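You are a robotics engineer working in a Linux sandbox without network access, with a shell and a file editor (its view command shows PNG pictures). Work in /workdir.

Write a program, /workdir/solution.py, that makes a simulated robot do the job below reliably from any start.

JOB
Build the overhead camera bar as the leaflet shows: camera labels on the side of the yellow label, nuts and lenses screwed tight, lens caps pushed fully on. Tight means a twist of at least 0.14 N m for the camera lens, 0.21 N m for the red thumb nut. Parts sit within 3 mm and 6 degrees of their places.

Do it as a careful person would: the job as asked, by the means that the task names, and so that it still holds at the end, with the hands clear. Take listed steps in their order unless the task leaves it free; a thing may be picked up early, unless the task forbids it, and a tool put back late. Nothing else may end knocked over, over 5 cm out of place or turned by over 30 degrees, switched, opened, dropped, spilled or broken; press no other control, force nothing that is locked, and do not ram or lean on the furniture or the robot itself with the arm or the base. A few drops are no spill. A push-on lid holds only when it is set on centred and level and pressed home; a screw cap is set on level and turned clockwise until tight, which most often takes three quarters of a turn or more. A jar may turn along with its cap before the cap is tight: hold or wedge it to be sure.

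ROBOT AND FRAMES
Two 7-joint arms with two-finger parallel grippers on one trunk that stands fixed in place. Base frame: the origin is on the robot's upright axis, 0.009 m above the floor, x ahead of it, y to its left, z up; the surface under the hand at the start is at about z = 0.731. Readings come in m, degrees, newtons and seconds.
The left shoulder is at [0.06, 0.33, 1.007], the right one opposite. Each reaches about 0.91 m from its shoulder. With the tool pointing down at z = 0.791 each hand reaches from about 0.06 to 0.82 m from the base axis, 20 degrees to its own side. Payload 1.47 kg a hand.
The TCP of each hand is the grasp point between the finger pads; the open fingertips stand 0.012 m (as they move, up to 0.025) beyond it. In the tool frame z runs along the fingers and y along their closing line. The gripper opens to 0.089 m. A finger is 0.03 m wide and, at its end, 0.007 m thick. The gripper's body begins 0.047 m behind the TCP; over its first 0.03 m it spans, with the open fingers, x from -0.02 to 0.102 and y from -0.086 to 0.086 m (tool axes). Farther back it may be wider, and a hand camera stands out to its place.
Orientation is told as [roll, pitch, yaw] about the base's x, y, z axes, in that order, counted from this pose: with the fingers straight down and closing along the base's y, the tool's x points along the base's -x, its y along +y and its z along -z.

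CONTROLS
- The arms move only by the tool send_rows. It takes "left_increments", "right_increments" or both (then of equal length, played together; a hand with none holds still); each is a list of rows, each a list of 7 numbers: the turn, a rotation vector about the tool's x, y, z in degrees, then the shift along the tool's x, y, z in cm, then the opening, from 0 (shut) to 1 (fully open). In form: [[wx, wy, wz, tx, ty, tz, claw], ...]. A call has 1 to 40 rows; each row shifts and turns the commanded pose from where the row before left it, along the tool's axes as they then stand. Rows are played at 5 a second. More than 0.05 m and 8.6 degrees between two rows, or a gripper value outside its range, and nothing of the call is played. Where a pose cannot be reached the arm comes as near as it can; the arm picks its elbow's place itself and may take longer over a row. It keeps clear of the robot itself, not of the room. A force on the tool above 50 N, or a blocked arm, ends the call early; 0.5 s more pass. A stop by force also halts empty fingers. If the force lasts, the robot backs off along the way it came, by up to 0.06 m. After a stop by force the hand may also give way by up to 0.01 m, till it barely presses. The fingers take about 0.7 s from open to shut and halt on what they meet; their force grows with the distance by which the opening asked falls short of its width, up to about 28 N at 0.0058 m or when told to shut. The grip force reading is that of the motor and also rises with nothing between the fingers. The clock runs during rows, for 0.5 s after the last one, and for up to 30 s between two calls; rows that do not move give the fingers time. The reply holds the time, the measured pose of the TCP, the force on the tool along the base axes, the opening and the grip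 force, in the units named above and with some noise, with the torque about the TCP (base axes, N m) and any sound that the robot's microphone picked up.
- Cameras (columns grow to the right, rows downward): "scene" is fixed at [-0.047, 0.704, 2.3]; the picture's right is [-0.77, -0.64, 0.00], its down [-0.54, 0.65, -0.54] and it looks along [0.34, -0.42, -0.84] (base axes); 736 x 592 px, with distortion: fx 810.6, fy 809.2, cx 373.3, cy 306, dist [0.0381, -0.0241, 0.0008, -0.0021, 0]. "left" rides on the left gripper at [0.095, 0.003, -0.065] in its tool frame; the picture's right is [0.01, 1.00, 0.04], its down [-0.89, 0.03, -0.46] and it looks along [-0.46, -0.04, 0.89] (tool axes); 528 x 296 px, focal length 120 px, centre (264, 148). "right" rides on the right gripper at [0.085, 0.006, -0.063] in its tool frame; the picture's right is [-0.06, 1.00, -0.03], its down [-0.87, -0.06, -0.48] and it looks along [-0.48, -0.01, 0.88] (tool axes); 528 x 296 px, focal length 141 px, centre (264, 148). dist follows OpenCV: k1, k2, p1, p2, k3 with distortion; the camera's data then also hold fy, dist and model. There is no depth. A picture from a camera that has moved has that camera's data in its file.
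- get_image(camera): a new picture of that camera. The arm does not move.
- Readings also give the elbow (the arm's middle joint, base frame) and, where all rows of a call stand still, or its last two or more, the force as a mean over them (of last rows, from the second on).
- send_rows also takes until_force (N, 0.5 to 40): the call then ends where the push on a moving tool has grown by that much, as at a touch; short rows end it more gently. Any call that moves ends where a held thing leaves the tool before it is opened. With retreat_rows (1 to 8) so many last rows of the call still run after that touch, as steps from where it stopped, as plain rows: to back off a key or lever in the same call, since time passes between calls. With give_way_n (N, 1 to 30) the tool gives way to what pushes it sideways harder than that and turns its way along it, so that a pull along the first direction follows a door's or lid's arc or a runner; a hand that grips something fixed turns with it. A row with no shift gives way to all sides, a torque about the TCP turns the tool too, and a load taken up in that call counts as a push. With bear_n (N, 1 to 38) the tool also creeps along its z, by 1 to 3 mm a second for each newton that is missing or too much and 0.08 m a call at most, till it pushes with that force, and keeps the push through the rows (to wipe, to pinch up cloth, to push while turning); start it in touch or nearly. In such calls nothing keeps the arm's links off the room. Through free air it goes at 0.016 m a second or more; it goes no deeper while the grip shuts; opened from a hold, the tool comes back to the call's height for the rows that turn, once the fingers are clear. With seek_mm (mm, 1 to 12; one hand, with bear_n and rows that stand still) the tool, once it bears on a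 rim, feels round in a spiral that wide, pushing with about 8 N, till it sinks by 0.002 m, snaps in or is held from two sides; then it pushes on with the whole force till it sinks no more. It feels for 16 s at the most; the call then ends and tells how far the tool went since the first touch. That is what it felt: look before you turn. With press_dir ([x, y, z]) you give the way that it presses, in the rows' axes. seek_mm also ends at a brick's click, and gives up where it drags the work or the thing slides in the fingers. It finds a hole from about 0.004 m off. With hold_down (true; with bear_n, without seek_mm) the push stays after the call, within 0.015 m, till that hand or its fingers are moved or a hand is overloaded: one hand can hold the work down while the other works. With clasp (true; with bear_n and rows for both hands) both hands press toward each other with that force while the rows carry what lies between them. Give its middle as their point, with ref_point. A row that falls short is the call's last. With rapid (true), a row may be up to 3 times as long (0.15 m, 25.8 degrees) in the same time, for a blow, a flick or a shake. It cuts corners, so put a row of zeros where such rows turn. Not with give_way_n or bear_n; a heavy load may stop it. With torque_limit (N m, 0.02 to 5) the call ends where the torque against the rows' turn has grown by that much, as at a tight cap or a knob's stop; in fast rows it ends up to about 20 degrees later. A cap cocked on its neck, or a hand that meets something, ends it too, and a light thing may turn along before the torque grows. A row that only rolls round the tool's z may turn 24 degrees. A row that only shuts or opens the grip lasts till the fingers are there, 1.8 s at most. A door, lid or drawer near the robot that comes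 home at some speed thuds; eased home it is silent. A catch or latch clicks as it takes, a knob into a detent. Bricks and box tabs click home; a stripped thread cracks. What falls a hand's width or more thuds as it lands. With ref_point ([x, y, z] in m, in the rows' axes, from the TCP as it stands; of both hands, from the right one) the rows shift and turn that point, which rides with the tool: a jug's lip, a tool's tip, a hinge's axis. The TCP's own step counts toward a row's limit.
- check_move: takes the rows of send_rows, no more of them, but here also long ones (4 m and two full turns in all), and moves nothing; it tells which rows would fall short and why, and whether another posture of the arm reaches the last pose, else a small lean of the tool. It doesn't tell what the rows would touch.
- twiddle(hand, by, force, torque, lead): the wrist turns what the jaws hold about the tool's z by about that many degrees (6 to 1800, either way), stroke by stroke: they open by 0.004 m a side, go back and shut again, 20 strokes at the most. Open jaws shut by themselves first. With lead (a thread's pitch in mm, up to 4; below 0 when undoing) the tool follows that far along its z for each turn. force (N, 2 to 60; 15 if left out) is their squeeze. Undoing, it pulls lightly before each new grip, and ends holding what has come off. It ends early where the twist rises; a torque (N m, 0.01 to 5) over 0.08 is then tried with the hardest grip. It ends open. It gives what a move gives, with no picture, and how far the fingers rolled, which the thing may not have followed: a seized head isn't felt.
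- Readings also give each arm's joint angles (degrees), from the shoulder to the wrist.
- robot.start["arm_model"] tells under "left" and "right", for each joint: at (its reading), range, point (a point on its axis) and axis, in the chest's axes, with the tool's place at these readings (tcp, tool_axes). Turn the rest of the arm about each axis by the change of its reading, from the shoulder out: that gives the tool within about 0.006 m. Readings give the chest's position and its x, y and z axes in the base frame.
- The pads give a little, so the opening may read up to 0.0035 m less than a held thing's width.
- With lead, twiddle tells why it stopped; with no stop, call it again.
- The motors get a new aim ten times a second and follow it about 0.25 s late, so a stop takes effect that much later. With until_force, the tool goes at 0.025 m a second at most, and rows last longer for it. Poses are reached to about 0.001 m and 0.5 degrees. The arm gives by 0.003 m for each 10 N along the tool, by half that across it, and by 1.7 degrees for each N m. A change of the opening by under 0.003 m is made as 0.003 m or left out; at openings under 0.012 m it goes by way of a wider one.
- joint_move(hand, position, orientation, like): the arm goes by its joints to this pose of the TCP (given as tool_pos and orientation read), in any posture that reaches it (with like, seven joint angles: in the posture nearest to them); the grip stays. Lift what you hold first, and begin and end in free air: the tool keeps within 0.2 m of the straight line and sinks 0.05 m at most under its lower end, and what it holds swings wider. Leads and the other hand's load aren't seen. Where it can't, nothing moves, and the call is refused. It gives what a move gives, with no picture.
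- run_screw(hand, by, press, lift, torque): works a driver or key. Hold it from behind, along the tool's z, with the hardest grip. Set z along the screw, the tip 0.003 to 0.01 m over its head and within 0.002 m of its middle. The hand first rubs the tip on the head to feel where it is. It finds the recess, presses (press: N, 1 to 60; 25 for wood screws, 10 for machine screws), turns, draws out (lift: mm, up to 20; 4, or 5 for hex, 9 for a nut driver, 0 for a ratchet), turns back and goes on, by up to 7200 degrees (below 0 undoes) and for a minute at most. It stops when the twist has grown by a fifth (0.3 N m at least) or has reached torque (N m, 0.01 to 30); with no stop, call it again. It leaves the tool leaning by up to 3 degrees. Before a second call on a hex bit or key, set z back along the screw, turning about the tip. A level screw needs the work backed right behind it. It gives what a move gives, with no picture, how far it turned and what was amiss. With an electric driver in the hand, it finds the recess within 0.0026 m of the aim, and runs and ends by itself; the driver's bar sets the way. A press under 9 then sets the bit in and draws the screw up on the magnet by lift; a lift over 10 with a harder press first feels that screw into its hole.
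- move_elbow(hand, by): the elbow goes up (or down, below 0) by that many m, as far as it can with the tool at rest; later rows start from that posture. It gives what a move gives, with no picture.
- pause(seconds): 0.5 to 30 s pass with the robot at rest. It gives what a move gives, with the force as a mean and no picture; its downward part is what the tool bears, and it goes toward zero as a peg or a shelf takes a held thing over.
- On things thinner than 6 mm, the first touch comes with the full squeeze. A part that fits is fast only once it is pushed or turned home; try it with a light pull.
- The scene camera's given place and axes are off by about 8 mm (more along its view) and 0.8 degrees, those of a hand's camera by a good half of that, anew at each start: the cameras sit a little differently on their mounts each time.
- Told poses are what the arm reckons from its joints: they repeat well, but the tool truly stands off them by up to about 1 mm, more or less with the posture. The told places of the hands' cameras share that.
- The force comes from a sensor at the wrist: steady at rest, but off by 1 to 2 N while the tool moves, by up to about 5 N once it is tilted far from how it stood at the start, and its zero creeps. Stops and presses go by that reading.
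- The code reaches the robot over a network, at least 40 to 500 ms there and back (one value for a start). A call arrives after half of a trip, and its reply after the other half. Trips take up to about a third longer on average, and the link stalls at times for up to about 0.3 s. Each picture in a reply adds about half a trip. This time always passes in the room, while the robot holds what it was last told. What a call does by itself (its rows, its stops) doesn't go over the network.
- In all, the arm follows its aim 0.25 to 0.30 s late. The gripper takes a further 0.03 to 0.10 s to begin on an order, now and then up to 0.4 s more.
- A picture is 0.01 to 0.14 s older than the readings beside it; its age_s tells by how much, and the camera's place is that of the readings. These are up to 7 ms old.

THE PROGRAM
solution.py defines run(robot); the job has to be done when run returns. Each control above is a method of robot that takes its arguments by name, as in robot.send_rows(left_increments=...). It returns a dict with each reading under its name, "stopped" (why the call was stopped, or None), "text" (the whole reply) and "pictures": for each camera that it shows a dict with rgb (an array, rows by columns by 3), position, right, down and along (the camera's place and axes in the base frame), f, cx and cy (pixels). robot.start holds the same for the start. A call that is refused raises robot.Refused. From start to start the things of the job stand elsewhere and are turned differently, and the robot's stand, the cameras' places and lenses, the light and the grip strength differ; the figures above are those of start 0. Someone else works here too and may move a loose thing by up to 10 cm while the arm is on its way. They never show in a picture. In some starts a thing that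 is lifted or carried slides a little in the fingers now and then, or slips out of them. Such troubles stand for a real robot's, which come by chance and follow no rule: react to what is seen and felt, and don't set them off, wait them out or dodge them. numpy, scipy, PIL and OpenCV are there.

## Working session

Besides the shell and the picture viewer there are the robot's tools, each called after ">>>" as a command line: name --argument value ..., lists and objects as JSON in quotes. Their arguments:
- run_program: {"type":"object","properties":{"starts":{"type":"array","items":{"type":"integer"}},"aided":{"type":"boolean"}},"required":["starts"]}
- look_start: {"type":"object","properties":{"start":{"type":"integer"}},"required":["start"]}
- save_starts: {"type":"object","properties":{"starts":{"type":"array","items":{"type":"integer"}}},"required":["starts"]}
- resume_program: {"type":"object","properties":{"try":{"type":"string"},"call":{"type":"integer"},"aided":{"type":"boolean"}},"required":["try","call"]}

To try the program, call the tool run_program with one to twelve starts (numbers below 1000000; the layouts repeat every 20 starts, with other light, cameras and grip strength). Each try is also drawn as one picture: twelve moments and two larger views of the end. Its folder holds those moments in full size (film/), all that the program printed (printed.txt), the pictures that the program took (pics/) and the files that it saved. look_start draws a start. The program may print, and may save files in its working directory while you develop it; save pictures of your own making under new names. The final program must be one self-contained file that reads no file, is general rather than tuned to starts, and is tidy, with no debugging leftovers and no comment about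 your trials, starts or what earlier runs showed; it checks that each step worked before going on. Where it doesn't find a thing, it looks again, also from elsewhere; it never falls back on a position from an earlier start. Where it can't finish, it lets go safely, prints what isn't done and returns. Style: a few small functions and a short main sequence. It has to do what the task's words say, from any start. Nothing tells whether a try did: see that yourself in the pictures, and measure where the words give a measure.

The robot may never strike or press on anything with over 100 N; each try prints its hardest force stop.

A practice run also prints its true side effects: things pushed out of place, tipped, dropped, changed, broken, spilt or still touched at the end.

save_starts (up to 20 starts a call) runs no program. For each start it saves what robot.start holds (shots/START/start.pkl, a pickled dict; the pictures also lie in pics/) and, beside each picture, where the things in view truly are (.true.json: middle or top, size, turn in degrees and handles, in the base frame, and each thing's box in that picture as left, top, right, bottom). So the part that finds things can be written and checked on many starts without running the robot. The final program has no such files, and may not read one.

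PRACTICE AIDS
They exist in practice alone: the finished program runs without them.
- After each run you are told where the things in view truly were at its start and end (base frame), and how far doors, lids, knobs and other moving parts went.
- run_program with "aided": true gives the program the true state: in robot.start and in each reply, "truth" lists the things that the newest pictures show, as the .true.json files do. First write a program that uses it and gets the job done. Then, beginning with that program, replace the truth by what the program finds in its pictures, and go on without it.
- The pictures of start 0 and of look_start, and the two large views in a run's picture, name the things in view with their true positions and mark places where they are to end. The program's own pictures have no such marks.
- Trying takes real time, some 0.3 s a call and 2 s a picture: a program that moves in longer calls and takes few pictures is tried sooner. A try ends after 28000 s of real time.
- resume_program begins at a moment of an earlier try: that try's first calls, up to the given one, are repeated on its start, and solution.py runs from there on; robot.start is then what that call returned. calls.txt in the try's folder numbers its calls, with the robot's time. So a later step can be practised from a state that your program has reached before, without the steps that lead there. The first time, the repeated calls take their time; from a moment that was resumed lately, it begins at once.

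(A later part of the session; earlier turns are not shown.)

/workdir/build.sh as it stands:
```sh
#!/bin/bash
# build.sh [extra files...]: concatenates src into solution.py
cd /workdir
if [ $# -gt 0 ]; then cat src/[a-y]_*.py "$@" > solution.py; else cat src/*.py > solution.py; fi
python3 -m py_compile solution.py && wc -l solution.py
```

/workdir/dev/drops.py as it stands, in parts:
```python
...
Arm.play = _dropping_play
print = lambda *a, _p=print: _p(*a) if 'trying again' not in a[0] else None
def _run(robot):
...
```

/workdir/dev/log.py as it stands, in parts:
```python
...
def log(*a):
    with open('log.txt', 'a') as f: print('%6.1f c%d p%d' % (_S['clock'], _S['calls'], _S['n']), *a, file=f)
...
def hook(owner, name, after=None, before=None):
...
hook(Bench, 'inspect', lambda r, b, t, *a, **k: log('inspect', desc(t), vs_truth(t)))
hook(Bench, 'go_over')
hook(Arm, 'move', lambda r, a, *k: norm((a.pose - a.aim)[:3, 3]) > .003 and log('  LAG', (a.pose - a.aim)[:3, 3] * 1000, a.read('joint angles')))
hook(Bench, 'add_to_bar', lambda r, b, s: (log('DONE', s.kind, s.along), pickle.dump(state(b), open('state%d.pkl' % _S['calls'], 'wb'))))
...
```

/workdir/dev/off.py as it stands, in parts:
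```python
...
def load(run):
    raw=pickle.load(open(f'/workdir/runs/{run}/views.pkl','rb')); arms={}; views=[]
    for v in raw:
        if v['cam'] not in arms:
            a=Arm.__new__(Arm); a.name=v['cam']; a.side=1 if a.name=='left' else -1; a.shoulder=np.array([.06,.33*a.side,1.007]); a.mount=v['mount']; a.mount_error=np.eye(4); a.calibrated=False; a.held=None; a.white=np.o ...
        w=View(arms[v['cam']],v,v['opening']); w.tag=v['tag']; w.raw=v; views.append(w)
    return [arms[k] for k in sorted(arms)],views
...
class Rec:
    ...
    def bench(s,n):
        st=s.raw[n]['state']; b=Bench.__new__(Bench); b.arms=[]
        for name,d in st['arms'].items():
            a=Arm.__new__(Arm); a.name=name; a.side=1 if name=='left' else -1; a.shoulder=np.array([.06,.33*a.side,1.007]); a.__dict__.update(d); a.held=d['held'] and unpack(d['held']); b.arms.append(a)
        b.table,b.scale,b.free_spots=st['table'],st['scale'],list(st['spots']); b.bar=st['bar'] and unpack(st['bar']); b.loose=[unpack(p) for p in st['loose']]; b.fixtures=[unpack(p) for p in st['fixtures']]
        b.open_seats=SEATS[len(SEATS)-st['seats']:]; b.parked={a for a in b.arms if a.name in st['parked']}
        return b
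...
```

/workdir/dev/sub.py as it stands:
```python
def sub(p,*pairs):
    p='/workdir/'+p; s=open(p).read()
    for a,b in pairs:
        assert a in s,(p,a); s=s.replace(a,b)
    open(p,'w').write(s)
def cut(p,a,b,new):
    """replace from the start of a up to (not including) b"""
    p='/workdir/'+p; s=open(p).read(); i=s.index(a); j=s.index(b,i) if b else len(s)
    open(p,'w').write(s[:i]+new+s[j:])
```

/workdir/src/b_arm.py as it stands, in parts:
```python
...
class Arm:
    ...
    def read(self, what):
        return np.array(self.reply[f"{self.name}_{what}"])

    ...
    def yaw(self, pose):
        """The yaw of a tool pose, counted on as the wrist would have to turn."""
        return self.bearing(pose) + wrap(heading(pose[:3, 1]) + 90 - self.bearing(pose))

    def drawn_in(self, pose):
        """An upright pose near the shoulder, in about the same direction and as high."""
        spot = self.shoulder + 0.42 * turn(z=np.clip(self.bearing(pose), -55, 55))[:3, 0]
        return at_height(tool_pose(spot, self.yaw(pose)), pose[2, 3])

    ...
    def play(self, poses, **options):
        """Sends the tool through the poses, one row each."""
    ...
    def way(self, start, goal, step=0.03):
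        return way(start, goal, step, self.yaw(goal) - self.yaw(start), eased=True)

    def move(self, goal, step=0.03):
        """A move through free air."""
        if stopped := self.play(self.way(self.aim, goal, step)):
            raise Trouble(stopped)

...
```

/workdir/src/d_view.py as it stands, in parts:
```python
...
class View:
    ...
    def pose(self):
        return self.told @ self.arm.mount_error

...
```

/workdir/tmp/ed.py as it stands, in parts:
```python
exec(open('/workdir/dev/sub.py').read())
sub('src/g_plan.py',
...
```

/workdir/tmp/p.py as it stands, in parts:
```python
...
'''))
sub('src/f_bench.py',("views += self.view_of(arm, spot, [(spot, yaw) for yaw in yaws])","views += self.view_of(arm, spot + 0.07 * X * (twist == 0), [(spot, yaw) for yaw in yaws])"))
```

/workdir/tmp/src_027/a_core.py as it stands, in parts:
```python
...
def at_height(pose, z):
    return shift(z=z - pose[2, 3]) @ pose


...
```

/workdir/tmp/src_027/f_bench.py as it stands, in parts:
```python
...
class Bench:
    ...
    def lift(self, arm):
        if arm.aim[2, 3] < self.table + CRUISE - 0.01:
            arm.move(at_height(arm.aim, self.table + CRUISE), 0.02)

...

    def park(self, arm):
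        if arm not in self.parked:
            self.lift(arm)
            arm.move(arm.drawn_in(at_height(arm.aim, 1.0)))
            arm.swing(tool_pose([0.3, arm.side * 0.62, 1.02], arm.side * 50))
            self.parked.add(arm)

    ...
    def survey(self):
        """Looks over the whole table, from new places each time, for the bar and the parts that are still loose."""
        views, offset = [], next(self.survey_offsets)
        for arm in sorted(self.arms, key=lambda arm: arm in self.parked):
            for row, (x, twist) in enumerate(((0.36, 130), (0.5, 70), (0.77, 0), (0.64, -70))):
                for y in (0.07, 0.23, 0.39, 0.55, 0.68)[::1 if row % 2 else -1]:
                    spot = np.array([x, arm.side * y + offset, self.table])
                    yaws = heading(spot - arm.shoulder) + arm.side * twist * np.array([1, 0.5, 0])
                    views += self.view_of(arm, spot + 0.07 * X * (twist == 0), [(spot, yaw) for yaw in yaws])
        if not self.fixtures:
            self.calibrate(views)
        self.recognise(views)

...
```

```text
TypeError: <lambda>() got an unexpected keyword argument 'file'

During handling of the above exception, another exception occurred:

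Traceback (most recent call last):
  File "solution.py", line 1519, in run
    except Exception: log(traceback.format_exc()); print(traceback.format_exc()[-600:])
                      ~~~^^^^^^^^^^^^^^^^^^^^^^^^
  File "solution.py", line 1461, in log
    with open('log.txt', 'a') as f: print('%6.1f c%d p%d' % (_S['clock'], _S['calls'], _S['n']), *a, file=f)
                                    ~~~~~^^^^^^^^^^^^^^^^^^^^^^^^^^^^^^^^^^^^^^^^^^^^^^^^^^^^^^^^^^^^^^^^^^^
TypeError: <lambda>() got an unexpected keyword argument 'file'

start 179: the program crashed; ended at 118 s after 89 calls; force stops 0; side effects: none; picture: runs/029_start179/film.png
truly, at the start (base frame, m): camera bar middle [0.672, -0.144, 0.77], turned 109.0 degrees; clamp plate middle [0.733, -0.017, 0.75], turned -71.0 degrees; blue camera middle [0.585, 0.201, 0.757], turned 107.0 degrees; ring light middle [0.676, -0.546, 0.742], turned 127.0 degrees; orange lens cap middle [0.614, -0.473, 0.741], turned -119.0 degrees; blue camera middle [0.554, -0.072, 0.757], turned -41.0 degrees; ring light middle [0.819, -0.265, 0.742], turned -147.0 degrees; orange lens cap middle [0.509, -0.277, 0.741], turned 161.0 degrees; blue camera middle [0.688, 0.408, 0.757], turned 112.0 degrees; ring light middle [0.647, -0.378, 0.742], turned -180.0 degrees; orange lens cap middle [0.823, -0.575, 0.741], turned 113.0 degrees; bar spacer middle [0.903, 0.233, 0.75], turned -154.0 degrees; bar spacer middle [0.724, 0.202, 0.75], turned 174.0 degrees; camera lens middle [0.487, 0.068, 0.751], turned 158.0 degrees; camera lens middle [0.425, -0.039, 0.751], turned -57.0 degrees; camera lens middle [0.456, 0.265, 0.751], turned -99.0 degrees
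truly, at the end (base frame, m): camera bar middle [0.672, -0.144, 0.77], turned 109.0 degrees; clamp plate middle [0.733, -0.017, 0.75], turned -71.0 degrees; blue camera middle [0.585, 0.201, 0.757], turned 107.0 degrees; ring light middle [0.676, -0.546, 0.742], turned 127.0 degrees; orange lens cap middle [0.614, -0.473, 0.741], turned -119.0 degrees; blue camera middle [0.554, -0.072, 0.757], turned -41.0 degrees; ring light middle [0.819, -0.265, 0.742], turned -147.0 degrees; orange lens cap middle [0.509, -0.277, 0.741], turned 161.0 degrees; blue camera middle [0.688, 0.408, 0.757], turned 112.0 degrees; ring light middle [0.647, -0.378, 0.742], turned -180.0 degrees; orange lens cap middle [0.823, -0.575, 0.741], turned 113.0 degrees; bar spacer middle [0.903, 0.233, 0.75], turned -154.0 degrees; bar spacer middle [0.724, 0.202, 0.75], turned 174.0 degrees; camera lens middle [0.487, 0.068, 0.751], turned 158.0 degrees; camera lens middle [0.425, -0.039, 0.751], turned -57.0 degrees; camera lens middle [0.456, 0.265, 0.751], turned -99.0 degrees
Traceback (most recent call last):
  File "solution.py", line 1518, in run
    try: _run(Spy(robot))
         ~~~~^^^^^^^^^^^^
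  File "solution.py", line 1548, in _run
    insist(bench, Bench.survey); insist(bench, Bench.inspect, bench.bar)
    ~~~~~~^^^^^^^^^^^^^^^^^^^^^
  File "solution.py", line 1429, in insist
    return step(bench, *arguments)
  File "solution.py", line 1494, in f
    try: r = inner(*a, **k)
             ~~~~~^^^^^^^^^
  File "solution.py", line 1000, in survey
    self.calibrate(views)
    ~~~~~~~~~~~~~~^^^^^^^
  File "solution.py", line 1013, in calibrate
    self.touch_table()
    ~~~~~~~~~~~~~~~~^^
  File "solution.py", line 1493, in f
    if before: before(*a, **k)
               ~~~~~~^^^^^^^^^
  File "solution.py", line 1504, in <lambda>
    hook(Bench, 'touch_table', lambda r, b: log('touched %.1f' % (b.table * 1000)), lambda b: log('seen %.1f' % (b.table * 1000)))
                                                                                              ~~~^^^^^^^^^^^^^^^^^^^^^^^^^^^^^^^^
  File "solution.py", line 1461, in log
    with open('log.txt', 'a') as f: print('%6.1f c%d p%d' % (_S['clock'], _S['calls'], _S['n']), *a, file=f)
                                    ~~~~~^^^^^^^^^^^^^^^^^^^^^^^^^^^^^^^^^^^^^^^^^^^^^^^^^^^^^^^^^^^^^^^^^^^
TypeError: <lambda>() got an unexpected keyword argument 'file'

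During handling of the above exception, another exception occurred:

Traceback (most recent call last):
  File "solution.py", line 1519, in run
    except Exception: log(traceback.format_exc()); print(traceback.format_exc()[-600:])
                      ~~~^^^^^^^^^^^^^^^^^^^^^^^^
  File "solution.py", line 1461, in log
    with open('log.txt', 'a') as f: print('%6.1f c%d p%d' % (_S['clock'], _S['calls'], _S['n']), *a, file=f)
                                    ~~~~~^^^^^^^^^^^^^^^^^^^^^^^^^^^^^^^^^^^^^^^^^^^^^^^^^^^^^^^^^^^^^^^^^^^
TypeError: <lambda>() got an unexpected keyword argument 'file'

start 182: the program crashed; ended at 12 s after 7 calls; force stops 0; side effects: none; picture: runs/029_start182/film.png
truly, at the start (base frame, m): camera bar middle [0.612, 0.075, 0.772], turned -90.0 degrees; clamp plate middle [0.691, 0.07, 0.749], turned 92.0 degrees; blue camera middle [0.764, 0.278, 0.758], turned 102.0 degrees; ring light middle [0.594, -0.154, 0.742], turned 15.0 degrees; orange lens cap middle [0.709, -0.319, 0.741], turned -43.0 degrees; blue camera middle [0.597, 0.543, 0.758], turned 84.0 degrees; ring light middle [0.449, -0.12, 0.742], turned 63.0 degrees; orange lens cap middle [0.52, -0.313, 0.741], turned 32.0 degrees; blue camera middle [0.504, 0.365, 0.758], turned -88.0 degrees; ring light middle [0.615, -0.259, 0.742], turned 146.0 degrees; orange lens cap middle [0.732, -0.175, 0.741], turned -17.0 degrees; bar spacer middle [0.684, 0.431, 0.751], turned 116.0 degrees; bar spacer middle [0.72, 0.372, 0.751], turned -72.0 degrees; camera lens middle [0.587, 0.384, 0.752], turned -64.0 degrees; camera lens middle [0.468, 0.159, 0.752], turned -141.0 degrees; camera lens middle [0.411, 0.333, 0.752], turned 169.0 degrees
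truly, at the end (base frame, m): camera bar middle [0.612, 0.075, 0.772], turned -90.0 degrees; clamp plate middle [0.691, 0.07, 0.749], turned 92.0 degrees; blue camera middle [0.764, 0.278, 0.758], turned 102.0 degrees; ring light middle [0.594, -0.154, 0.742], turned 15.0 degrees; orange lens cap middle [0.709, -0.319, 0.741], turned -43.0 degrees; blue camera middle [0.597, 0.543, 0.758], turned 84.0 degrees; ring light middle [0.449, -0.12, 0.742], turned 63.0 degrees; orange lens cap middle [0.52, -0.313, 0.741], turned 32.0 degrees; blue camera middle [0.504, 0.365, 0.758], turned -88.0 degrees; ring light middle [0.615, -0.259, 0.742], turned 146.0 degrees; orange lens cap middle [0.732, -0.175, 0.741], turned -17.0 degrees; bar spacer middle [0.684, 0.431, 0.751], turned 116.0 degrees; bar spacer middle [0.72, 0.372, 0.751], turned -72.0 degrees; camera lens middle [0.587, 0.384, 0.752], turned -64.0 degrees; camera lens middle [0.468, 0.159, 0.752], turned -141.0 degrees; camera lens middle [0.411, 0.333, 0.752], turned 169.0 degrees
 try: r = inner(*a, **k)
             ~~~~~^^^^^^^^^
  File "solution.py", line 196, in move
    raise Trouble(stopped)
<run_path>.Trouble: the arm fell short

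During handling of the above exception, another exception occurred:

Traceback (most recent call last):
  File "solution.py", line 1518, in run
    try: _run(Spy(robot))
         ~~~~^^^^^^^^^^^^
  File "solution.py", line 1548, in _run
    insist(bench, Bench.survey); insist(bench, Bench.inspect, bench.bar)
    ~~~~~~^^^^^^^^^^^^^^^^^^^^^
  File "solution.py", line 1429, in insist
    return step(bench, *arguments)
  File "solution.py", line 1494, in f
    try: r = inner(*a, **k)
             ~~~~~^^^^^^^^^
  File "solution.py", line 998, in survey
    views += self.view_of(arm, spot + 0.07 * X * (twist == 0), [(spot, yaw) for yaw in yaws])
             ~~~~~~~~~~~~^^^^^^^^^^^^^^^^^^^^^^^^^^^^^^^^^^^^^^^^^^^^^^^^^^^^^^^^^^^^^^^^^^^^
  File "solution.py", line 955, in view_of
    self.go_over(arm, pose)
    ~~~~~~~~~~~~^^^^^^^^^^^
  File "solution.py", line 1494, in f
    try: r = inner(*a, **k)
             ~~~~~^^^^^^^^^
  File "solution.py", line 943, in go_over
    arm.move(stop)
    ~~~~~~~~^^^^^^
  File "solution.py", line 1496, in f
    if not hasattr(e, 'told'): e.told = 1; log('TROUBLE in', name, e)
                                           ~~~^^^^^^^^^^^^^^^^^^^^^^^
  File "solution.py", line 1461, in log
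    with open('log.txt', 'a') as f: print('%6.1f c%d p%d' % (_S['clock'], _S['calls'], _S['n']), *a, file=f)
                                    ~~~~~^^^^^^^^^^^^^^^^^^^^^^^^^^^^^^^^^^^^^^^^^^^^^^^^^^^^^^^^^^^^^^^^^^^
TypeError: <lambda>() got an unexpected keyword argument 'file'

During handling of the above exception, another exception occurred:

Traceback (most recent call last):
  File "solution.py", line 1519, in run
    except Exception: log(traceback.format_exc()); print(traceback.format_exc()[-600:])
                      ~~~^^^^^^^^^^^^^^^^^^^^^^^^
  File "solution.py", line 1461, in log
    with open('log.txt', 'a') as f: print('%6.1f c%d p%d' % (_S['clock'], _S['calls'], _S['n']), *a, file=f)
                                    ~~~~~^^^^^^^^^^^^^^^^^^^^^^^^^^^^^^^^^^^^^^^^^^^^^^^^^^^^^^^^^^^^^^^^^^^
TypeError: <lambda>() got an unexpected keyword argument 'file'

start 185: the program crashed; ended at 146 s after 90 calls; force stops 0; side effects: none; picture: runs/029_start185/film.png
truly, at the start (base frame, m): camera bar middle [0.487, 0.059, 0.769], turned 127.0 degrees; clamp plate middle [0.669, 0.054, 0.75], turned 83.0 degrees; blue camera middle [0.89, 0.223, 0.756], turned -154.0 degrees; ring light middle [0.76, -0.163, 0.742], turned -1.0 degrees; orange lens cap middle [0.668, -0.503, 0.741], turned -171.0 degrees; blue camera middle [0.704, 0.294, 0.756], turned 60.0 degrees; ring light middle [0.712, -0.353, 0.742], turned -65.0 degrees; orange lens cap middle [0.648, -0.175, 0.741], turned -165.0 degrees; blue camera middle [0.445, 0.271, 0.756], turned -27.0 degrees; ring light middle [0.587, -0.423, 0.742], turned -68.0 degrees; orange lens cap middle [0.508, -0.163, 0.741], turned 68.0 degrees; bar spacer middle [0.619, 0.326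, 0.749], turned 170.0 degrees; bar spacer middle [0.61, 0.376, 0.749], turned 119.0 degrees; camera lens middle [0.64, 0.481, 0.75], turned -17.0 degrees; camera lens middle [0.754, 0.042, 0.75], turned 150.0 degrees; camera lens middle [0.722, 0.391, 0.75], turned -67.0 degrees
truly, at the end (base frame, m): camera bar middle [0.487, 0.059, 0.769], turned 127.0 degrees; clamp plate middle [0.669, 0.054, 0.75], turned 83.0 degrees; blue camera middle [0.89, 0.223, 0.756], turned -154.0 degrees; ring light middle [0.76, -0.163, 0.742], turned -1.0 degrees; blue camera middle [0.704, 0.294, 0.756], turned 60.0 degrees; ring light middle [0.712, -0.353, 0.742], turned -65.0 degrees; orange lens cap middle [0.648, -0.175, 0.741], turned -165.0 degrees; blue camera middle [0.445, 0.271, 0.756], turned -27.0 degrees; ring light middle [0.587, -0.423, 0.742], turned -68.0 degrees; bar spacer middle [0.619, 0.326, 0.749], turned 170.0 degrees; bar spacer middle [0.61, 0.376, 0.749], turned 119.0 degrees; camera lens middle [0.64, 0.481, 0.75], turned -17.0 degrees; camera lens middle [0.754, 0.042, 0.75], turned 150.0 degrees; camera lens middle [0.722, 0.391, 0.75], turned -67.0 degrees; red thumb nut middle [0.871, -0.268, 0.743], turned -160.0 degrees
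Traceback (most recent call last):
  File "solution.py", line 1518, in run
    try: _run(Spy(robot))
         ~~~~^^^^^^^^^^^^
  File "solution.py", line 1548, in _run
    insist(bench, Bench.survey); insist(bench, Bench.inspect, bench.bar)
    ~~~~~~^^^^^^^^^^^^^^^^^^^^^
  File "solution.py", line 1429, in insist
    return step(bench, *arguments)
  File "solution.py", line 1494, in f
    try: r = inner(*a, **k)
             ~~~~~^^^^^^^^^
  File "solution.py", line 1000, in survey
    self.calibrate(views)
    ~~~~~~~~~~~~~~^^^^^^^
  File "solution.py", line 1013, in calibrate
    self.touch_table()
    ~~~~~~~~~~~~~~~~^^
  File "solution.py", line 1493, in f
    if before: before(*a, **k)
               ~~~~~~^^^^^^^^^
  File "solution.py", line 1504, in <lambda>
    hook(Bench, 'touch_table', lambda r, b: log('touched %.1f' % (b.table * 1000)), lambda b: log('seen %.1f' % (b.table * 1000)))
                                                                                              ~~~^^^^^^^^^^^^^^^^^^^^^^^^^^^^^^^^
  File "solution.py", line 1461, in log
    with open('log.txt', 'a') as f: print('%6.1f c%d p%d' % (_S['clock'], _S['calls'], _S['n']), *a, file=f)
                                    ~~~~~^^^^^^^^^^^^^^^^^^^^^^^^^^^^^^^^^^^^^^^^^^^^^^^^^^^^^^^^^^^^^^^^^^^
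TypeError: <lambda>() got an unexpected keyword argument 'file'

During handling of the above exception, another exception occurred:

Traceback (most recent call last):
  File "solution.py", line 1519, in run
    except Exception: log(traceback.format_exc()); print(traceback.format_exc()[-600:])
                      ~~~^^^^^^^^^^^^^^^^^^^^^^^^
  File "solution.py", line 1461, in log
    with open('log.txt', 'a') as f: print('%6.1f c%d p%d' % (_S['clock'], _S['calls'], _S['n']), *a, file=f)
                                    ~~~~~^^^^^^^^^^^^^^^^^^^^^^^^^^^^^^^^^^^^^^^^^^^^^^^^^^^^^^^^^^^^^^^^^^^
TypeError: <lambda>() got an unexpected keyword argument 'file'
```

```bash
cd /workdir && python3 - <<'EOF'
exec(open('/workdir/dev/sub.py').read())
sub('dev/drops.py',("print = lambda *a, _p=print: _p(*a) if","print = lambda *a, _p=print, **k: _p(*a, **k) if"))
EOF
cut -c1-260 runs/029_start182/calls.txt; python3 - <<'EOF'
exec(open('/workdir/dev/off.py').read())
r=Rec('029_start182')
for n,v in r.raw.items(): print(n,v['cam'],[(a.aim[:3,3],a.yaw(a.aim)) for a in r.bench(n).arms])
EOF
```

```text
1 0.2 s get_image
2 0.6 s get_image
3 2.6 s send_rows
4 6.3 s joint_move
5 9.3 s send_rows
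6 10.3 s send_rows
7 11.4 s joint_moveTraceback (most recent call last):
  File "<stdin>", line 2, in <module>
  File "<string>", line 78, in __init__
FileNotFoundError: [Errno 2] No such file or directory: '/workdir/runs/029_start182/views.pkl'
```

```bash
cd /workdir && python3 - <<'EOF'
exec(open('/workdir/dev/sub.py').read())
sub('dev/log.py',("hook(Bench, 'go_over')","hook(Bench, 'go_over')\nhook(Arm, 'swing', None, lambda a, g, p=None: p and log('  SHORT at', a.pose[:3, 3] * 1000, a.read('joint angles'), a.reply['text'][:150].replace(chr(10), ' ')))"),
("print(traceback.format_exc()[-600:])","print(traceback.format_exc()[-200:])"))
EOF
sed 's/> 5500/> 380/; s/< 0.55/< 2/' dev/drops.py > tmp/drops_smoke.py; ./build.sh src/z_main.py dev/log.py tmp/drops_smoke.py
```

```text
1556 solution.py
```

>>> run_program --starts '[182]' --aided true

```text
start 182: the program ran to its end; ended at 28 s after 23 calls; force stops 0; side effects: none; picture: runs/030_start182/film.png
truly, at the start (base frame, m): camera bar middle [0.612, 0.075, 0.772], turned -90.0 degrees; clamp plate middle [0.691, 0.07, 0.749], turned 92.0 degrees; blue camera middle [0.764, 0.278, 0.758], turned 102.0 degrees; ring light middle [0.594, -0.154, 0.742], turned 15.0 degrees; orange lens cap middle [0.709, -0.319, 0.741], turned -43.0 degrees; blue camera middle [0.597, 0.543, 0.758], turned 84.0 degrees; ring light middle [0.449, -0.12, 0.742], turned 63.0 degrees; orange lens cap middle [0.52, -0.313, 0.741], turned 32.0 degrees; blue camera middle [0.504, 0.365, 0.758], turned -88.0 degrees; ring light middle [0.615, -0.259, 0.742], turned 146.0 degrees; orange lens cap middle [0.732, -0.175, 0.741], turned -17.0 degrees; bar spacer middle [0.684, 0.431, 0.751], turned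 116.0 degrees; bar spacer middle [0.72, 0.372, 0.751], turned -72.0 degrees; camera lens middle [0.587, 0.384, 0.752], turned -64.0 degrees; camera lens middle [0.468, 0.159, 0.752], turned -141.0 degrees; camera lens middle [0.411, 0.333, 0.752], turned 169.0 degrees
truly, at the end (base frame, m): camera bar middle [0.612, 0.075, 0.772], turned -90.0 degrees; clamp plate middle [0.691, 0.07, 0.749], turned 92.0 degrees; blue camera middle [0.764, 0.278, 0.758], turned 102.0 degrees; ring light middle [0.594, -0.154, 0.742], turned 15.0 degrees; orange lens cap middle [0.709, -0.319, 0.741], turned -43.0 degrees; blue camera middle [0.597, 0.543, 0.758], turned 84.0 degrees; ring light middle [0.449, -0.12, 0.742], turned 63.0 degrees; orange lens cap middle [0.52, -0.313, 0.741], turned 32.0 degrees; blue camera middle [0.504, 0.365, 0.758], turned -88.0 degrees; ring light middle [0.615, -0.259, 0.742], turned 146.0 degrees; orange lens cap middle [0.732, -0.175, 0.741], turned -17.0 degrees; bar spacer middle [0.684, 0.431, 0.751], turned 116.0 degrees; bar spacer middle [0.72, 0.372, 0.751], turned -72.0 degrees; camera lens middle [0.587, 0.384, 0.752], turned -64.0 degrees; camera lens middle [0.468, 0.159, 0.752], turned -141.0 degrees; camera lens middle [0.411, 0.333, 0.752], turned 169.0 degrees
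  File "solution.py", line 1494, in f
    try: r = inner(*a, **k)
             ~~~~~^^^^^^^^^
  File "solution.py", line 196, in move
    raise Trouble(stopped)
<run_path>.Trouble: the arm fell short

end clock 28.2 real 13 cpu 1
```

```bash
cd /workdir && grep -v "^      " runs/030_start182/log.txt | grep -v "hold\|approach" | cut -c1-230 | head -30
```

```text
  10.3 c6 p4   SHORT at [ 439.9  391.6 1009.2] [-149.1 -112.    26.7  117.6   82.6  155.2  175.1] clock: 10.3 left_tool_pos: [0.4399, 0.3916, 1.0092] left_orientation: [0.1, 0.0, 73.0] left_force: [0.2, 0.1, -0.1] left_ft_torque: 
  11.4 c7 p4 TROUBLE in move the arm fell short
  12.4 c8 p4   SHORT at [ 439.9  391.5 1009. ] [-149.3 -112.1   26.5  117.5   82.6  155.3  175.1] clock: 12.4 left_tool_pos: [0.4399, 0.3915, 1.009] left_orientation: [0.2, -0.1, 73.0] left_force: [-0.4, 0.0, -0.2] left_ft_torque:
  13.5 c9 p4 TROUBLE in move the arm fell short
  14.6 c10 p4   SHORT at [ 439.9  391.7 1008.8] [-149.1 -112.    26.7  117.6   82.6  155.1  175.1] clock: 14.6 left_tool_pos: [0.4399, 0.3917, 1.0088] left_orientation: [0.2, -0.1, 73.0] left_force: [-0.3, 0.0, -0.1] left_ft_torqu
  15.6 c11 p4 TROUBLE in move the arm fell short
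  16.6 c12 p4   SHORT at [ 440.   391.6 1008.5] [-149.3 -112.2   26.5  117.6   82.7  155.3  175.1] clock: 16.6 left_tool_pos: [0.44, 0.3916, 1.0085] left_orientation: [0.2, -0.1, 73.0] left_force: [-0.1, 0.0, -0.4] left_ft_torque:
  17.7 c13 p4 TROUBLE in move the arm fell short
  18.7 c14 p4   SHORT at [ 439.9  391.6 1008.5] [-149.4 -112.2   26.4  117.6   82.7  155.4  175.1] clock: 18.7 left_tool_pos: [0.4399, 0.3916, 1.0085] left_orientation: [0.2, -0.1, 73.0] left_force: [0.1, 0.0, -0.2] left_ft_torque
  19.7 c15 p4 TROUBLE in move the arm fell short
  20.8 c16 p4   SHORT at [ 439.9  391.5 1008.5] [-149.4 -112.2   26.3  117.6   82.7  155.5  175.1] clock: 20.8 left_tool_pos: [0.4399, 0.3915, 1.0085] left_orientation: [0.2, -0.1, 73.0] left_force: [0.1, 0.2, -0.1] left_ft_torque
  21.9 c17 p4 TROUBLE in move the arm fell short
  22.9 c18 p4   SHORT at [ 439.8  391.5 1008.3] [-149.4 -112.3   26.3  117.7   82.7  155.5  175.1] clock: 22.9 left_tool_pos: [0.4398, 0.3915, 1.0083] left_orientation: [0.2, -0.1, 73.0] left_force: [0.2, 0.1, -0.3] left_ft_torque
  23.9 c19 p4 TROUBLE in move the arm fell short
  25.0 c20 p4   SHORT at [ 439.8  391.7 1008.3] [-149.2 -112.2   26.5  117.7   82.7  155.3  175.1] clock: 25.0 left_tool_pos: [0.4398, 0.3917, 1.0083] left_orientation: [0.2, -0.1, 73.0] left_force: [0.0, 0.2, 0.0] left_ft_torque:
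  26.1 c21 p4 TROUBLE in move the arm fell short
  27.2 c22 p4   SHORT at [ 439.8  391.7 1008.3] [-149.2 -112.2   26.5  117.7   82.7  155.3  175.1] clock: 27.2 left_tool_pos: [0.4398, 0.3917, 1.0083] left_orientation: [0.2, -0.1, 73.0] left_force: [-0.2, 0.5, 0.0] left_ft_torque
  28.2 c23 p4 TROUBLE in move the arm fell short
  28.2 c23 p4 Traceback (most recent call last):
  File "solution.py", line 1519, in run
    try: _run(Spy(robot))
  File "solution.py", line 1549, in _run
    insist(bench, Bench.survey); insist(bench, Bench.inspect, bench.bar)
    ~~~~~~^^^^^^^^^^^^^^^^^^^^^
  File "solution.py", line 1437, in insist
    return step(bench, *arguments)
  File "solution.py", line 1494, in f
    try: r = inner(*a, **k)
  File "solution.py", line 998, in survey
    views += self.view_of(arm, spot + 0.07 * X * (twist == 0), [(spot, yaw) for yaw in yaws])
```

>>> save_starts --starts '[182,183,184,186,187,188,189,190,191,192,193,194,195,196,197,198,199,200,201,202]'

```text
shots/182: start.pkl, pics/000_scene.true.json, pics/000_right.true.json, pics/000_left.true.json
shots/183: start.pkl, pics/000_scene.true.json, pics/000_right.true.json, pics/000_left.true.json
shots/184: start.pkl, pics/000_scene.true.json, pics/000_right.true.json, pics/000_left.true.json
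shots/186: start.pkl, pics/000_scene.true.json, pics/000_right.true.json, pics/000_left.true.json
shots/187: start.pkl, pics/000_scene.true.json, pics/000_right.true.json, pics/000_left.true.json
shots/188: start.pkl, pics/000_scene.true.json, pics/000_right.true.json, pics/000_left.true.json
shots/189: start.pkl, pics/000_scene.true.json, pics/000_right.true.json, pics/000_left.true.json
shots/190: start.pkl, pics/000_scene.true.json, pics/000_right.true.json, pics/000_left.true.json
shots/191: start.pkl, pics/000_scene.true.json, pics/000_right.true.json, pics/000_left.true.json
shots/192: start.pkl, pics/000_scene.true.json, pics/000_right.true.json, pics/000_left.true.json
shots/193: start.pkl, pics/000_scene.true.json, pics/000_right.true.json, pics/000_left.true.json
shots/194: start.pkl, pics/000_scene.true.json, pics/000_right.true.json, pics/000_left.true.json
shots/195: start.pkl, pics/000_scene.true.json, pics/000_right.true.json, pics/000_left.true.json
shots/196: start.pkl, pics/000_scene.true.json, pics/000_right.true.json, pics/000_left.true.json
shots/197: start.pkl, pics/000_scene.true.json, pics/000_right.true.json, pics/000_left.true.json
shots/198: start.pkl, pics/000_scene.true.json, pics/000_right.true.json, pics/000_left.true.json
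shots/199: start.pkl, pics/000_scene.true.json, pics/000_right.true.json, pics/000_left.true.json
shots/200: start.pkl, pics/000_scene.true.json, pics/000_right.true.json, pics/000_left.true.json
shots/201: start.pkl, pics/000_scene.true.json, pics/000_right.true.json, pics/000_left.true.json
shots/202: start.pkl, pics/000_scene.true.json, pics/000_right.true.json, pics/000_left.true.json
```

```bash
cd /workdir && cat > dev/t23.py <<'EOF'
import pickle,glob,numpy as np
np.set_printoptions(precision=2,suppress=True,linewidth=200)
R=[]
for f in sorted(glob.glob('shots/*/start.pkl')):
    s=pickle.load(open(f,'rb'))
    for h in ('left','right'):
        R.append((f.split('/')[1],h,np.r_[s[h+'_joint angles'],s[h+'_tool_pos'],s[h+'_orientation'],s[h+'_elbow']]))
odd=[r for r in R if abs(r[2][6]+150)>28 or abs(r[2][2])>45 or abs(r[2][4])>45]
for r in odd: print(*r)
for h in ('left','right'):
    A=np.array([r[2] for r in R if r[1]==h and not any(r is o for o in odd)]); print(h,len(A),A.min(0),'\n',A.max(0))
print(s['arm_model']['left']['range'])
EOF
python3 dev/t23.py
```

```text
1000 right [  87.8   -38.    -63.7   114.4   -33.6    85.6  -147.2     0.48   -0.3     1.04    0.      0.      0.      0.1    -0.49    1.25]
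1001 right [  91.3   -38.3   -51.5   117.6   -29.1    88.8  -132.6     0.42   -0.2     1.07    0.      0.     -0.1     0.1    -0.48    1.26]
11 left [  94.5   -39.9   -53.9   118.9   -31.2    87.7  -130.5     0.42    0.2     1.06    0.      0.      0.1     0.12    0.49    1.25]
13 right [ 114.3   -45.6   -86.7    97.2   -45.5    87.2  -148.2     0.58   -0.32    1.01    0.1     0.      0.      0.19   -0.5     1.21]
14 right [  81.5   -43.    -63.1   117.7   -37.6    86.1  -150.7     0.47   -0.35    1.03    0.     -0.1    -0.1     0.08   -0.52    1.24]
17 left [  67.1   -18.6   -50.2   121.7   -15.1    71.2  -156.6     0.47    0.25    1.01    0.      0.1     0.      0.07    0.4     1.29]
18 right [  96.8   -30.4   -64.4   117.7   -27.8    78.   -137.9     0.46   -0.19    1.02    0.      0.      0.      0.12   -0.45    1.27]
182 left [-63.6  -35.2   50.5  123.6   26.7   81.6  157.     0.44   0.32   1.04   0.     0.     0.     0.03   0.19   1.27]
183 right [  88.6   -35.7   -56.    113.    -29.     89.   -141.1     0.45   -0.24    1.08    0.      0.     -0.1     0.1    -0.48    1.26]
186 right [  71.3   -45.9   -52.6   128.6   -35.1    84.6  -147.2     0.42   -0.33    1.02   -0.1    -0.1    -0.1     0.04   -0.52    1.23]
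187 right [-75.7  -25.8   42.3  125.    17.7   75.3  139.     0.41  -0.49   1.03   0.    -0.1    0.1    0.07  -0.23   1.29]
188 right [  97.    -42.7   -75.5   109.6   -41.1    85.   -149.2     0.52   -0.34    1.01    0.1     0.     -0.1     0.13   -0.51    1.23]
189 right [  82.4   -42.5   -52.2   117.1   -32.3    91.9  -142.4     0.43   -0.29    1.07    0.      0.      0.1     0.08   -0.51    1.25]
19 right [  67.7   -40.3   -48.    122.1   -28.9    88.1  -151.4     0.42   -0.33    1.06   -0.3     0.1     0.1     0.03   -0.5     1.25]
190 left [  69.2   -38.1   -47.6   126.4   -27.5    82.4  -147.6     0.42    0.29    1.04    0.     -0.1     0.1     0.04    0.49    1.26]
191 left [  85.    -44.9   -62.1   127.4   -39.2    80.2  -140.4     0.45    0.29    0.99   -0.1    -0.1     0.      0.09    0.52    1.23]
194 right [  85.1   -25.    -64.5   122.7   -23.9    70.3  -148.6     0.48   -0.24    0.99    0.      0.      0.      0.1    -0.44    1.28]
195 left [  80.9   -11.1   -58.1   118.8   -10.2    67.5  -152.7     0.48    0.19    0.99    0.      0.1     0.1     0.1     0.37    1.3 ]
196 right [ -48.8    31.2    71.6    94.    -30.3    77.2  -152.7     0.6    -0.26    0.99    0.      0.      0.      0.21   -0.42    1.25]
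198 right [  93.4   -35.8   -52.2   113.7   -27.6    90.1  -133.      0.42   -0.19    1.09    0.      0.     -0.1     0.11   -0.47    1.26]
20 right [  78.1   -50.3   -51.4   128.1   -37.     89.1  -139.8     0.41   -0.3     1.03   -0.1     0.      0.      0.06   -0.54    1.22]
200 right [  74.6   -48.7   -49.4   119.8   -35.     95.6  -146.9     0.41   -0.34    1.08    0.      0.1     0.      0.05   -0.53    1.23]
24 right [  96.5   -36.2   -76.9   109.3   -35.6    82.   -151.8     0.52   -0.33    1.02   -0.1     0.      0.      0.13   -0.49    1.25]
25 right [  93.    -36.3   -51.9   114.2   -27.8    90.2  -133.      0.42   -0.19    1.08    0.      0.      0.1     0.11   -0.48    1.26]
27 right [-73.7  -23.9   42.7  122.    16.4   76.6  142.6    0.42  -0.48   1.04   0.     0.     0.     0.07  -0.24   1.29]
40 right [  80.2   -44.8   -60.9   116.5   -38.2    89.4  -151.2     0.46   -0.36    1.04   -0.1    -0.1     0.      0.07   -0.52    1.23]
5 right [  90.6   -38.8   -52.    120.2   -29.7    86.7  -132.4     0.42   -0.2     1.06    0.      0.      0.      0.1    -0.49    1.26]
6 right [  81.    -49.2   -47.9   123.8   -34.3    93.4  -137.1     0.4    -0.28    1.06    0.      0.     -0.1     0.07   -0.53    1.22]
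7 right [-59.1  -18.3   43.7  114.6   12.7   79.1  160.6    0.47  -0.39   1.06   0.     0.     0.1    0.06  -0.26   1.3 ]
8 right [-62.7  -41.    42.1  127.5   26.    85.6  149.6    0.4   -0.36   1.05  -0.2   -0.1   -0.1    0.02  -0.17   1.25]
left 46 [  20.1   -34.4   -44.4    86.8   -21.2    65.5  -158.6     0.35   -0.03    0.99   -0.1    -0.1    -0.1     0.02    0.25    1.27] 
 [  73.4    18.2    17.    127.9     0.7    88.3  -137.9     0.5     0.27    1.1     0.1     0.2     0.4     0.18    0.46    1.3 ]
right 28 [  35.5   -38.3   -38.7   110.4   -21.1    66.7  -150.7     0.37   -0.26    0.99   -0.2    -0.1    -0.1     0.02   -0.48    1.26] 
 [  66.6    -7.2    -6.3   128.7    -0.8    87.8  -139.7     0.45   -0.08    1.11    0.2     0.2     0.2     0.08   -0.33    1.3 ]
[[-175.0, 175.0], [-116.0, 118.0], [-175.0, 175.0], [-3.0, 181.0], [-175.0, 175.0], [-95.0, 178.0], [-175.0, 175.0]]
```

```bash
cd /workdir && python3 - <<'EOF'
exec(open('/workdir/dev/sub.py').read())
sub('src/f_bench.py',
('''    def park(self, arm):
        if arm not in self.parked:
            self.lift(arm)
            arm.move(arm.drawn_in(at_height(arm.aim, 1.0)))
''','''    def park(self, arm):
        """Takes an arm to its own side, and from whatever posture it has into the usual one."""
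        if arm not in self.parked:
            self.lift(arm)
            arm.play(arm.way(arm.aim, arm.drawn_in(at_height(arm.aim, 1.0))))
'''),
('''        for arm in sorted(self.arms, key=lambda arm: arm in self.parked):
            for row,''','''        for arm in self.arms:
            self.park(arm)
            for row,'''))
EOF
./build.sh src/z_main.py dev/log.py tmp/drops_smoke.py
```

```text
1558 solution.py
```

>>> run_program --starts '[182,196]' --aided true

```text
start 182: the program ran to its end; ended at 476 s after 213 calls; force stops 0; side effects: none; picture: runs/032_start182/film.png
truly, at the start (base frame, m): camera bar middle [0.612, 0.075, 0.772], turned -90.0 degrees; clamp plate middle [0.691, 0.07, 0.749], turned 92.0 degrees; blue camera middle [0.764, 0.278, 0.758], turned 102.0 degrees; ring light middle [0.594, -0.154, 0.742], turned 15.0 degrees; orange lens cap middle [0.709, -0.319, 0.741], turned -43.0 degrees; blue camera middle [0.597, 0.543, 0.758], turned 84.0 degrees; ring light middle [0.449, -0.12, 0.742], turned 63.0 degrees; orange lens cap middle [0.52, -0.313, 0.741], turned 32.0 degrees; blue camera middle [0.504, 0.365, 0.758], turned -88.0 degrees; ring light middle [0.615, -0.259, 0.742], turned 146.0 degrees; orange lens cap middle [0.732, -0.175, 0.741], turned -17.0 degrees; bar spacer middle [0.684, 0.431, 0.751], turned 116.0 degrees; bar spacer middle [0.72, 0.372, 0.751], turned -72.0 degrees; camera lens middle [0.587, 0.384, 0.752], turned -64.0 degrees; camera lens middle [0.468, 0.159, 0.752], turned -141.0 degrees; camera lens middle [0.411, 0.333, 0.752], turned 169.0 degrees
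truly, at the end (base frame, m): camera bar middle [0.612, 0.075, 0.772], turned -90.0 degrees; clamp plate middle [0.691, 0.07, 0.749], turned 92.0 degrees; blue camera middle [0.612, 0.075, 0.772], turned -90.0 degrees; ring light middle [0.594, -0.154, 0.742], turned 15.0 degrees; orange lens cap middle [0.709, -0.319, 0.741], turned -43.0 degrees; blue camera middle [0.597, 0.543, 0.758], turned 84.0 degrees; ring light middle [0.449, -0.12, 0.742], turned 63.0 degrees; orange lens cap middle [0.52, -0.313, 0.741], turned 32.0 degrees; blue camera middle [0.613, 0.205, 0.772], turned -90.0 degrees; ring light middle [0.615, -0.259, 0.742], turned 146.0 degrees; orange lens cap middle [0.732, -0.175, 0.741], turned -17.0 degrees; bar spacer middle [0.684, 0.431, 0.751], turned 116.0 degrees; bar spacer middle [0.72, 0.372, 0.751], turned -72.0 degrees; camera lens middle [0.587, 0.384, 0.752], turned -64.0 degrees; camera lens middle [0.468, 0.159, 0.752], turned -141.0 degrees; camera lens middle [0.411, 0.333, 0.752], turned 169.0 degrees
time
end clock 475.6 real 325 cpu 107

start 196: the program ran to its end; ended at 447 s after 218 calls; force stops 0; side effects: none; picture: runs/032_start196/film.png
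truly, at the start (base frame, m): camera bar middle [0.602, 0.002, 0.771], turned -104.0 degrees; clamp plate middle [0.693, -0.035, 0.752], turned -91.0 degrees; blue camera middle [0.76, 0.021, 0.758], turned -7.0 degrees; ring light middle [0.57, -0.287, 0.744], turned -26.0 degrees; orange lens cap middle [0.573, -0.373, 0.743], turned -59.0 degrees; blue camera middle [0.413, 0.178, 0.758], turned -170.0 degrees; ring light middle [0.495, -0.041, 0.744], turned 136.0 degrees; orange lens cap middle [0.72, -0.465, 0.743], turned -96.0 degrees; blue camera middle [0.575, 0.254, 0.758], turned -106.0 degrees; ring light middle [0.45, -0.268, 0.744], turned 36.0 degrees; orange lens cap middle [0.748, -0.411, 0.743], turned 3.0 degrees; bar spacer middle [0.486, 0.031, 0.751], turned 89.0 degrees; bar spacer middle [0.515, 0.384, 0.751], turned -150.0 degrees; camera lens middle [0.857, 0.287, 0.752], turned 177.0 degrees; camera lens middle [0.743, 0.203, 0.752], turned 127.0 degrees; camera lens middle [0.699, 0.29, 0.752], turned 160.0 degrees
truly, at the end (base frame, m): camera bar middle [0.602, 0.002, 0.771], turned -104.0 degrees; clamp plate middle [0.693, -0.035, 0.752], turned -91.0 degrees; blue camera middle [0.339, 0.06, 0.758], turned 96.0 degrees; ring light middle [0.57, -0.287, 0.744], turned -26.0 degrees; orange lens cap middle [0.573, -0.373, 0.743], turned -59.0 degrees; blue camera middle [0.603, 0.002, 0.771], turned -104.0 degrees; ring light middle [0.495, -0.041, 0.744], turned 136.0 degrees; orange lens cap middle [0.72, -0.465, 0.743], turned -96.0 degrees; blue camera middle [0.63, 0.115, 0.771], turned -103.0 degrees; ring light middle [0.45, -0.268, 0.744], turned 36.0 degrees; orange lens cap middle [0.748, -0.411, 0.743], turned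 3.0 degrees; bar spacer middle [0.486, 0.031, 0.751], turned 89.0 degrees; bar spacer middle [0.515, 0.384, 0.751], turned -150.0 degrees; camera lens middle [0.857, 0.287, 0.752], turned 177.0 degrees; camera lens middle [0.743, 0.203, 0.752], turned 127.0 degrees; camera lens middle [0.699, 0.29, 0.752], turned 160.0 degrees
time
end clock 446.9 real 315 cpu 105
```

```bash
cd /workdir && for s in 182 196; do grep -v "^      " runs/031_start$s/log.txt | grep -v "hold\|approach" | cut -c1-150 | head -16; done
```

```text
grep: runs/031_start182/log.txt: No such file or directory
grep: runs/031_start196/log.txt: No such file or directory
```

```bash
cd /workdir; ls -d runs/03*; ls -lt src dev | head -20; for s in 182 196; do grep -v "^      " runs/032_start$s/log.txt | grep -v "hold\|approach\|bar bar\|picked" | cut -c1-130 | head -22; done
```

```text
runs/030_start182
runs/032_start182
runs/032_start196
dev:
total 200
-rw-r--r-- 1 agent agent  614 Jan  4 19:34 t23.py
-rw-r--r-- 1 agent agent 5439 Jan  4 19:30 log.py
-rw-r--r-- 1 agent agent 2013 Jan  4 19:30 drops.py
-rw-r--r-- 1 agent agent 1202 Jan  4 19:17 t21.py
-rw-r--r-- 1 agent agent  518 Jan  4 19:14 t22.py
-rw-r--r-- 1 agent agent 1369 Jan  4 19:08 t20.py
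-rw-r--r-- 1 agent agent 1177 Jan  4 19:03 t19.py
-rw-r--r-- 1 agent agent  580 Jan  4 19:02 t18.py
-rw-r--r-- 1 agent agent  821 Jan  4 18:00 t17.py
-rw-r--r-- 1 agent agent 2721 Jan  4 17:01 t14.py
-rw-r--r-- 1 agent agent 2113 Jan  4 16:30 e20.py
-rw-r--r-- 1 agent agent 1204 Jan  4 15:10 t16.py
-rw-r--r-- 1 agent agent  721 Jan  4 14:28 t15.py
-rw-r--r-- 1 agent agent 6150 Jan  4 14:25 off.py
-rw-r--r-- 1 agent agent  296 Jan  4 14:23 show.py
-rw-r--r-- 1 agent agent 1218 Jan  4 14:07 t13.py
-rw-r--r-- 1 agent agent  356 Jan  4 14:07 sub.py
-rw-r--r-- 1 agent agent  591 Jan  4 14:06 t12.py
 139.2 c90 p44 seen 740.0
 170.9 c96 p44 touched 734.9
 170.9 c96 p44 survey table 734.9 scale 1.0318 17 
 211.3 c102 p47 inspect bar [611.7  74.6 771.8] up1 h-90 sc0.45 err [-0.3 -0.4 -0.1] yaw -0 tilt 0
 234.5 c111 p50 inspect camera [763.5 278.3 757.6] up1 h102 sc0.42 err [-0.5  0.3 -0.4] yaw -0 tilt 0
 253.3 c118 p51 DROP camera cruise [406.7  14.9 895.4]
 254.8 c119 p51 TROUBLE in move dropped
 286.6 c132 p57 inspect camera [448.6  42.5 757.6] up1 h128 sc0.44 err [-0.4 -0.5 -0.4] yaw 0 tilt 0
 306.7 c138 p60 inspect bar [611.8  74.7 771.8] up1 h-90 sc0.44 err [-0.2 -0.3 -0.1] yaw -0 tilt 0
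 321.6 c144 p63 inspect camera [503.7 364.8 757.6] up1 h-88 sc0.44 err [-0.3 -0.2 -0.4] yaw -0 tilt 0
 357.2 c160 p67   wiggled at 3.9 [ 0.9  2.5 -0.7]
 360.9 c162 p67   in 0.1 [-0.2  0.3  0. ]
 373.6 c170 p70 inspect camera [613.2 204.5 772.1] up1 h-90 sc0.42 err [ 0.2 -0.5  0.1] yaw 0 tilt 0
 373.6 c170 p70 DONE camera -125
 384.4 c176 p73 inspect camera [448.5  42.6 757.6] up1 h128 sc0.44 err [-0.5 -0.4 -0.4] yaw -0 tilt 0
 396.1 c179 p73   LAG [-2.5  0.3 -1.8] [  1.2  24.1  48.3 107.2 -21.1  58.1  20.4]
 419.1 c190 p76 DROP camera lower [611.   74.1 824.9]
 422.6 c192 p76 TROUBLE in put_in_seat the camera met something
 434.6 c199 p79 inspect camera [612.3  75.  771.5] up1 h-90 sc0.37 err [ 0.3  0.  -0.5] yaw 0 tilt 0
 456.8 c205 p82 inspect bar [611.8  75.5 771.8] up1 h-91 sc0.47 err [-0.2  0.5 -0.1] yaw -1 tilt 0
 468.9 c211 p85 inspect camera [612.   74.8 771.5] up1 h-91 sc0.41 err [-0.  -0.2 -0.5] yaw -1 tilt 0
 468.9 c211 p85 DONE camera 0
 125.0 c90 p44 seen 740.0
 155.2 c96 p44 touched 737.0
 155.2 c96 p44 survey table 737.0 scale 0.9280 17 
 194.3 c102 p47 inspect bar [601.9   1.6 770.2] up1 h-104 sc0.53 err [-0.1 -0.4 -0.5] yaw 0 tilt 0
 215.8 c111 p50 inspect camera [575.6 253.9 757.5] up1 h-106 sc0.53 err [ 0.6 -0.1 -0.5] yaw -0 tilt 0
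 235.0 c122 p53 DROP camera lower [630.5 114.1 825.3]
 238.1 c124 p53 TROUBLE in put_in_seat the camera met something
 247.8 c131 p56 inspect camera [629.8 114.8 770.4] up1 h-103 sc0.46 err [-0.2 -0.2 -0.6] yaw -0 tilt 0
 270.1 c138 p59 inspect bar [602.5   1.7 770.2] up1 h-104 sc0.58 err [ 0.5 -0.3 -0.5] yaw 0 tilt 0
 282.1 c144 p62 inspect camera [629.6 114.8 770.4] up1 h-103 sc0.49 err [-0.4 -0.2 -0.6] yaw -0 tilt 0
 282.1 c144 p62 DONE camera -125
 294.8 c151 p65 inspect camera [759.8  21.4 757.5] up1 h-6 sc0.49 err [-0.2  0.4 -0.5] yaw 1 tilt 0
 314.4 c159 p66 DROP camera lower [394.7   6.8 803.5]
 317.7 c161 p66 TROUBLE in move dropped
 349.6 c174 p72 inspect camera [338.5  59.7 757.5] up1 h96 sc0.47 err [-0.5 -0.3 -0.5] yaw -0 tilt 0
 369.7 c181 p75 inspect bar [602.6   1.9 770.2] up1 h-104 sc0.56 err [ 0.6 -0.1 -0.5] yaw 0 tilt 0
 383.6 c187 p78 inspect camera [413.1 177.3 757.5] up1 h-169 sc0.46 err [ 0.1 -0.7 -0.5] yaw 1 tilt 0
 426.5 c206 p82   wiggled at 3.0 [ 0.9 -0.2 -1. ]
 429.5 c208 p82   in 0.1 [ 0.7 -0.2 -0.1]
 441.4 c216 p85 inspect camera [601.9   1.8 770.4] up1 h-104 sc0.47 err [-1.1 -0.2 -0.6] yaw -0 tilt 0
 441.4 c216 p85 DONE camera 0
```

```bash
cd /workdir && ./build.sh src/z_main.py dev/log.py dev/drops.py
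```

```text
1558 solution.py
```

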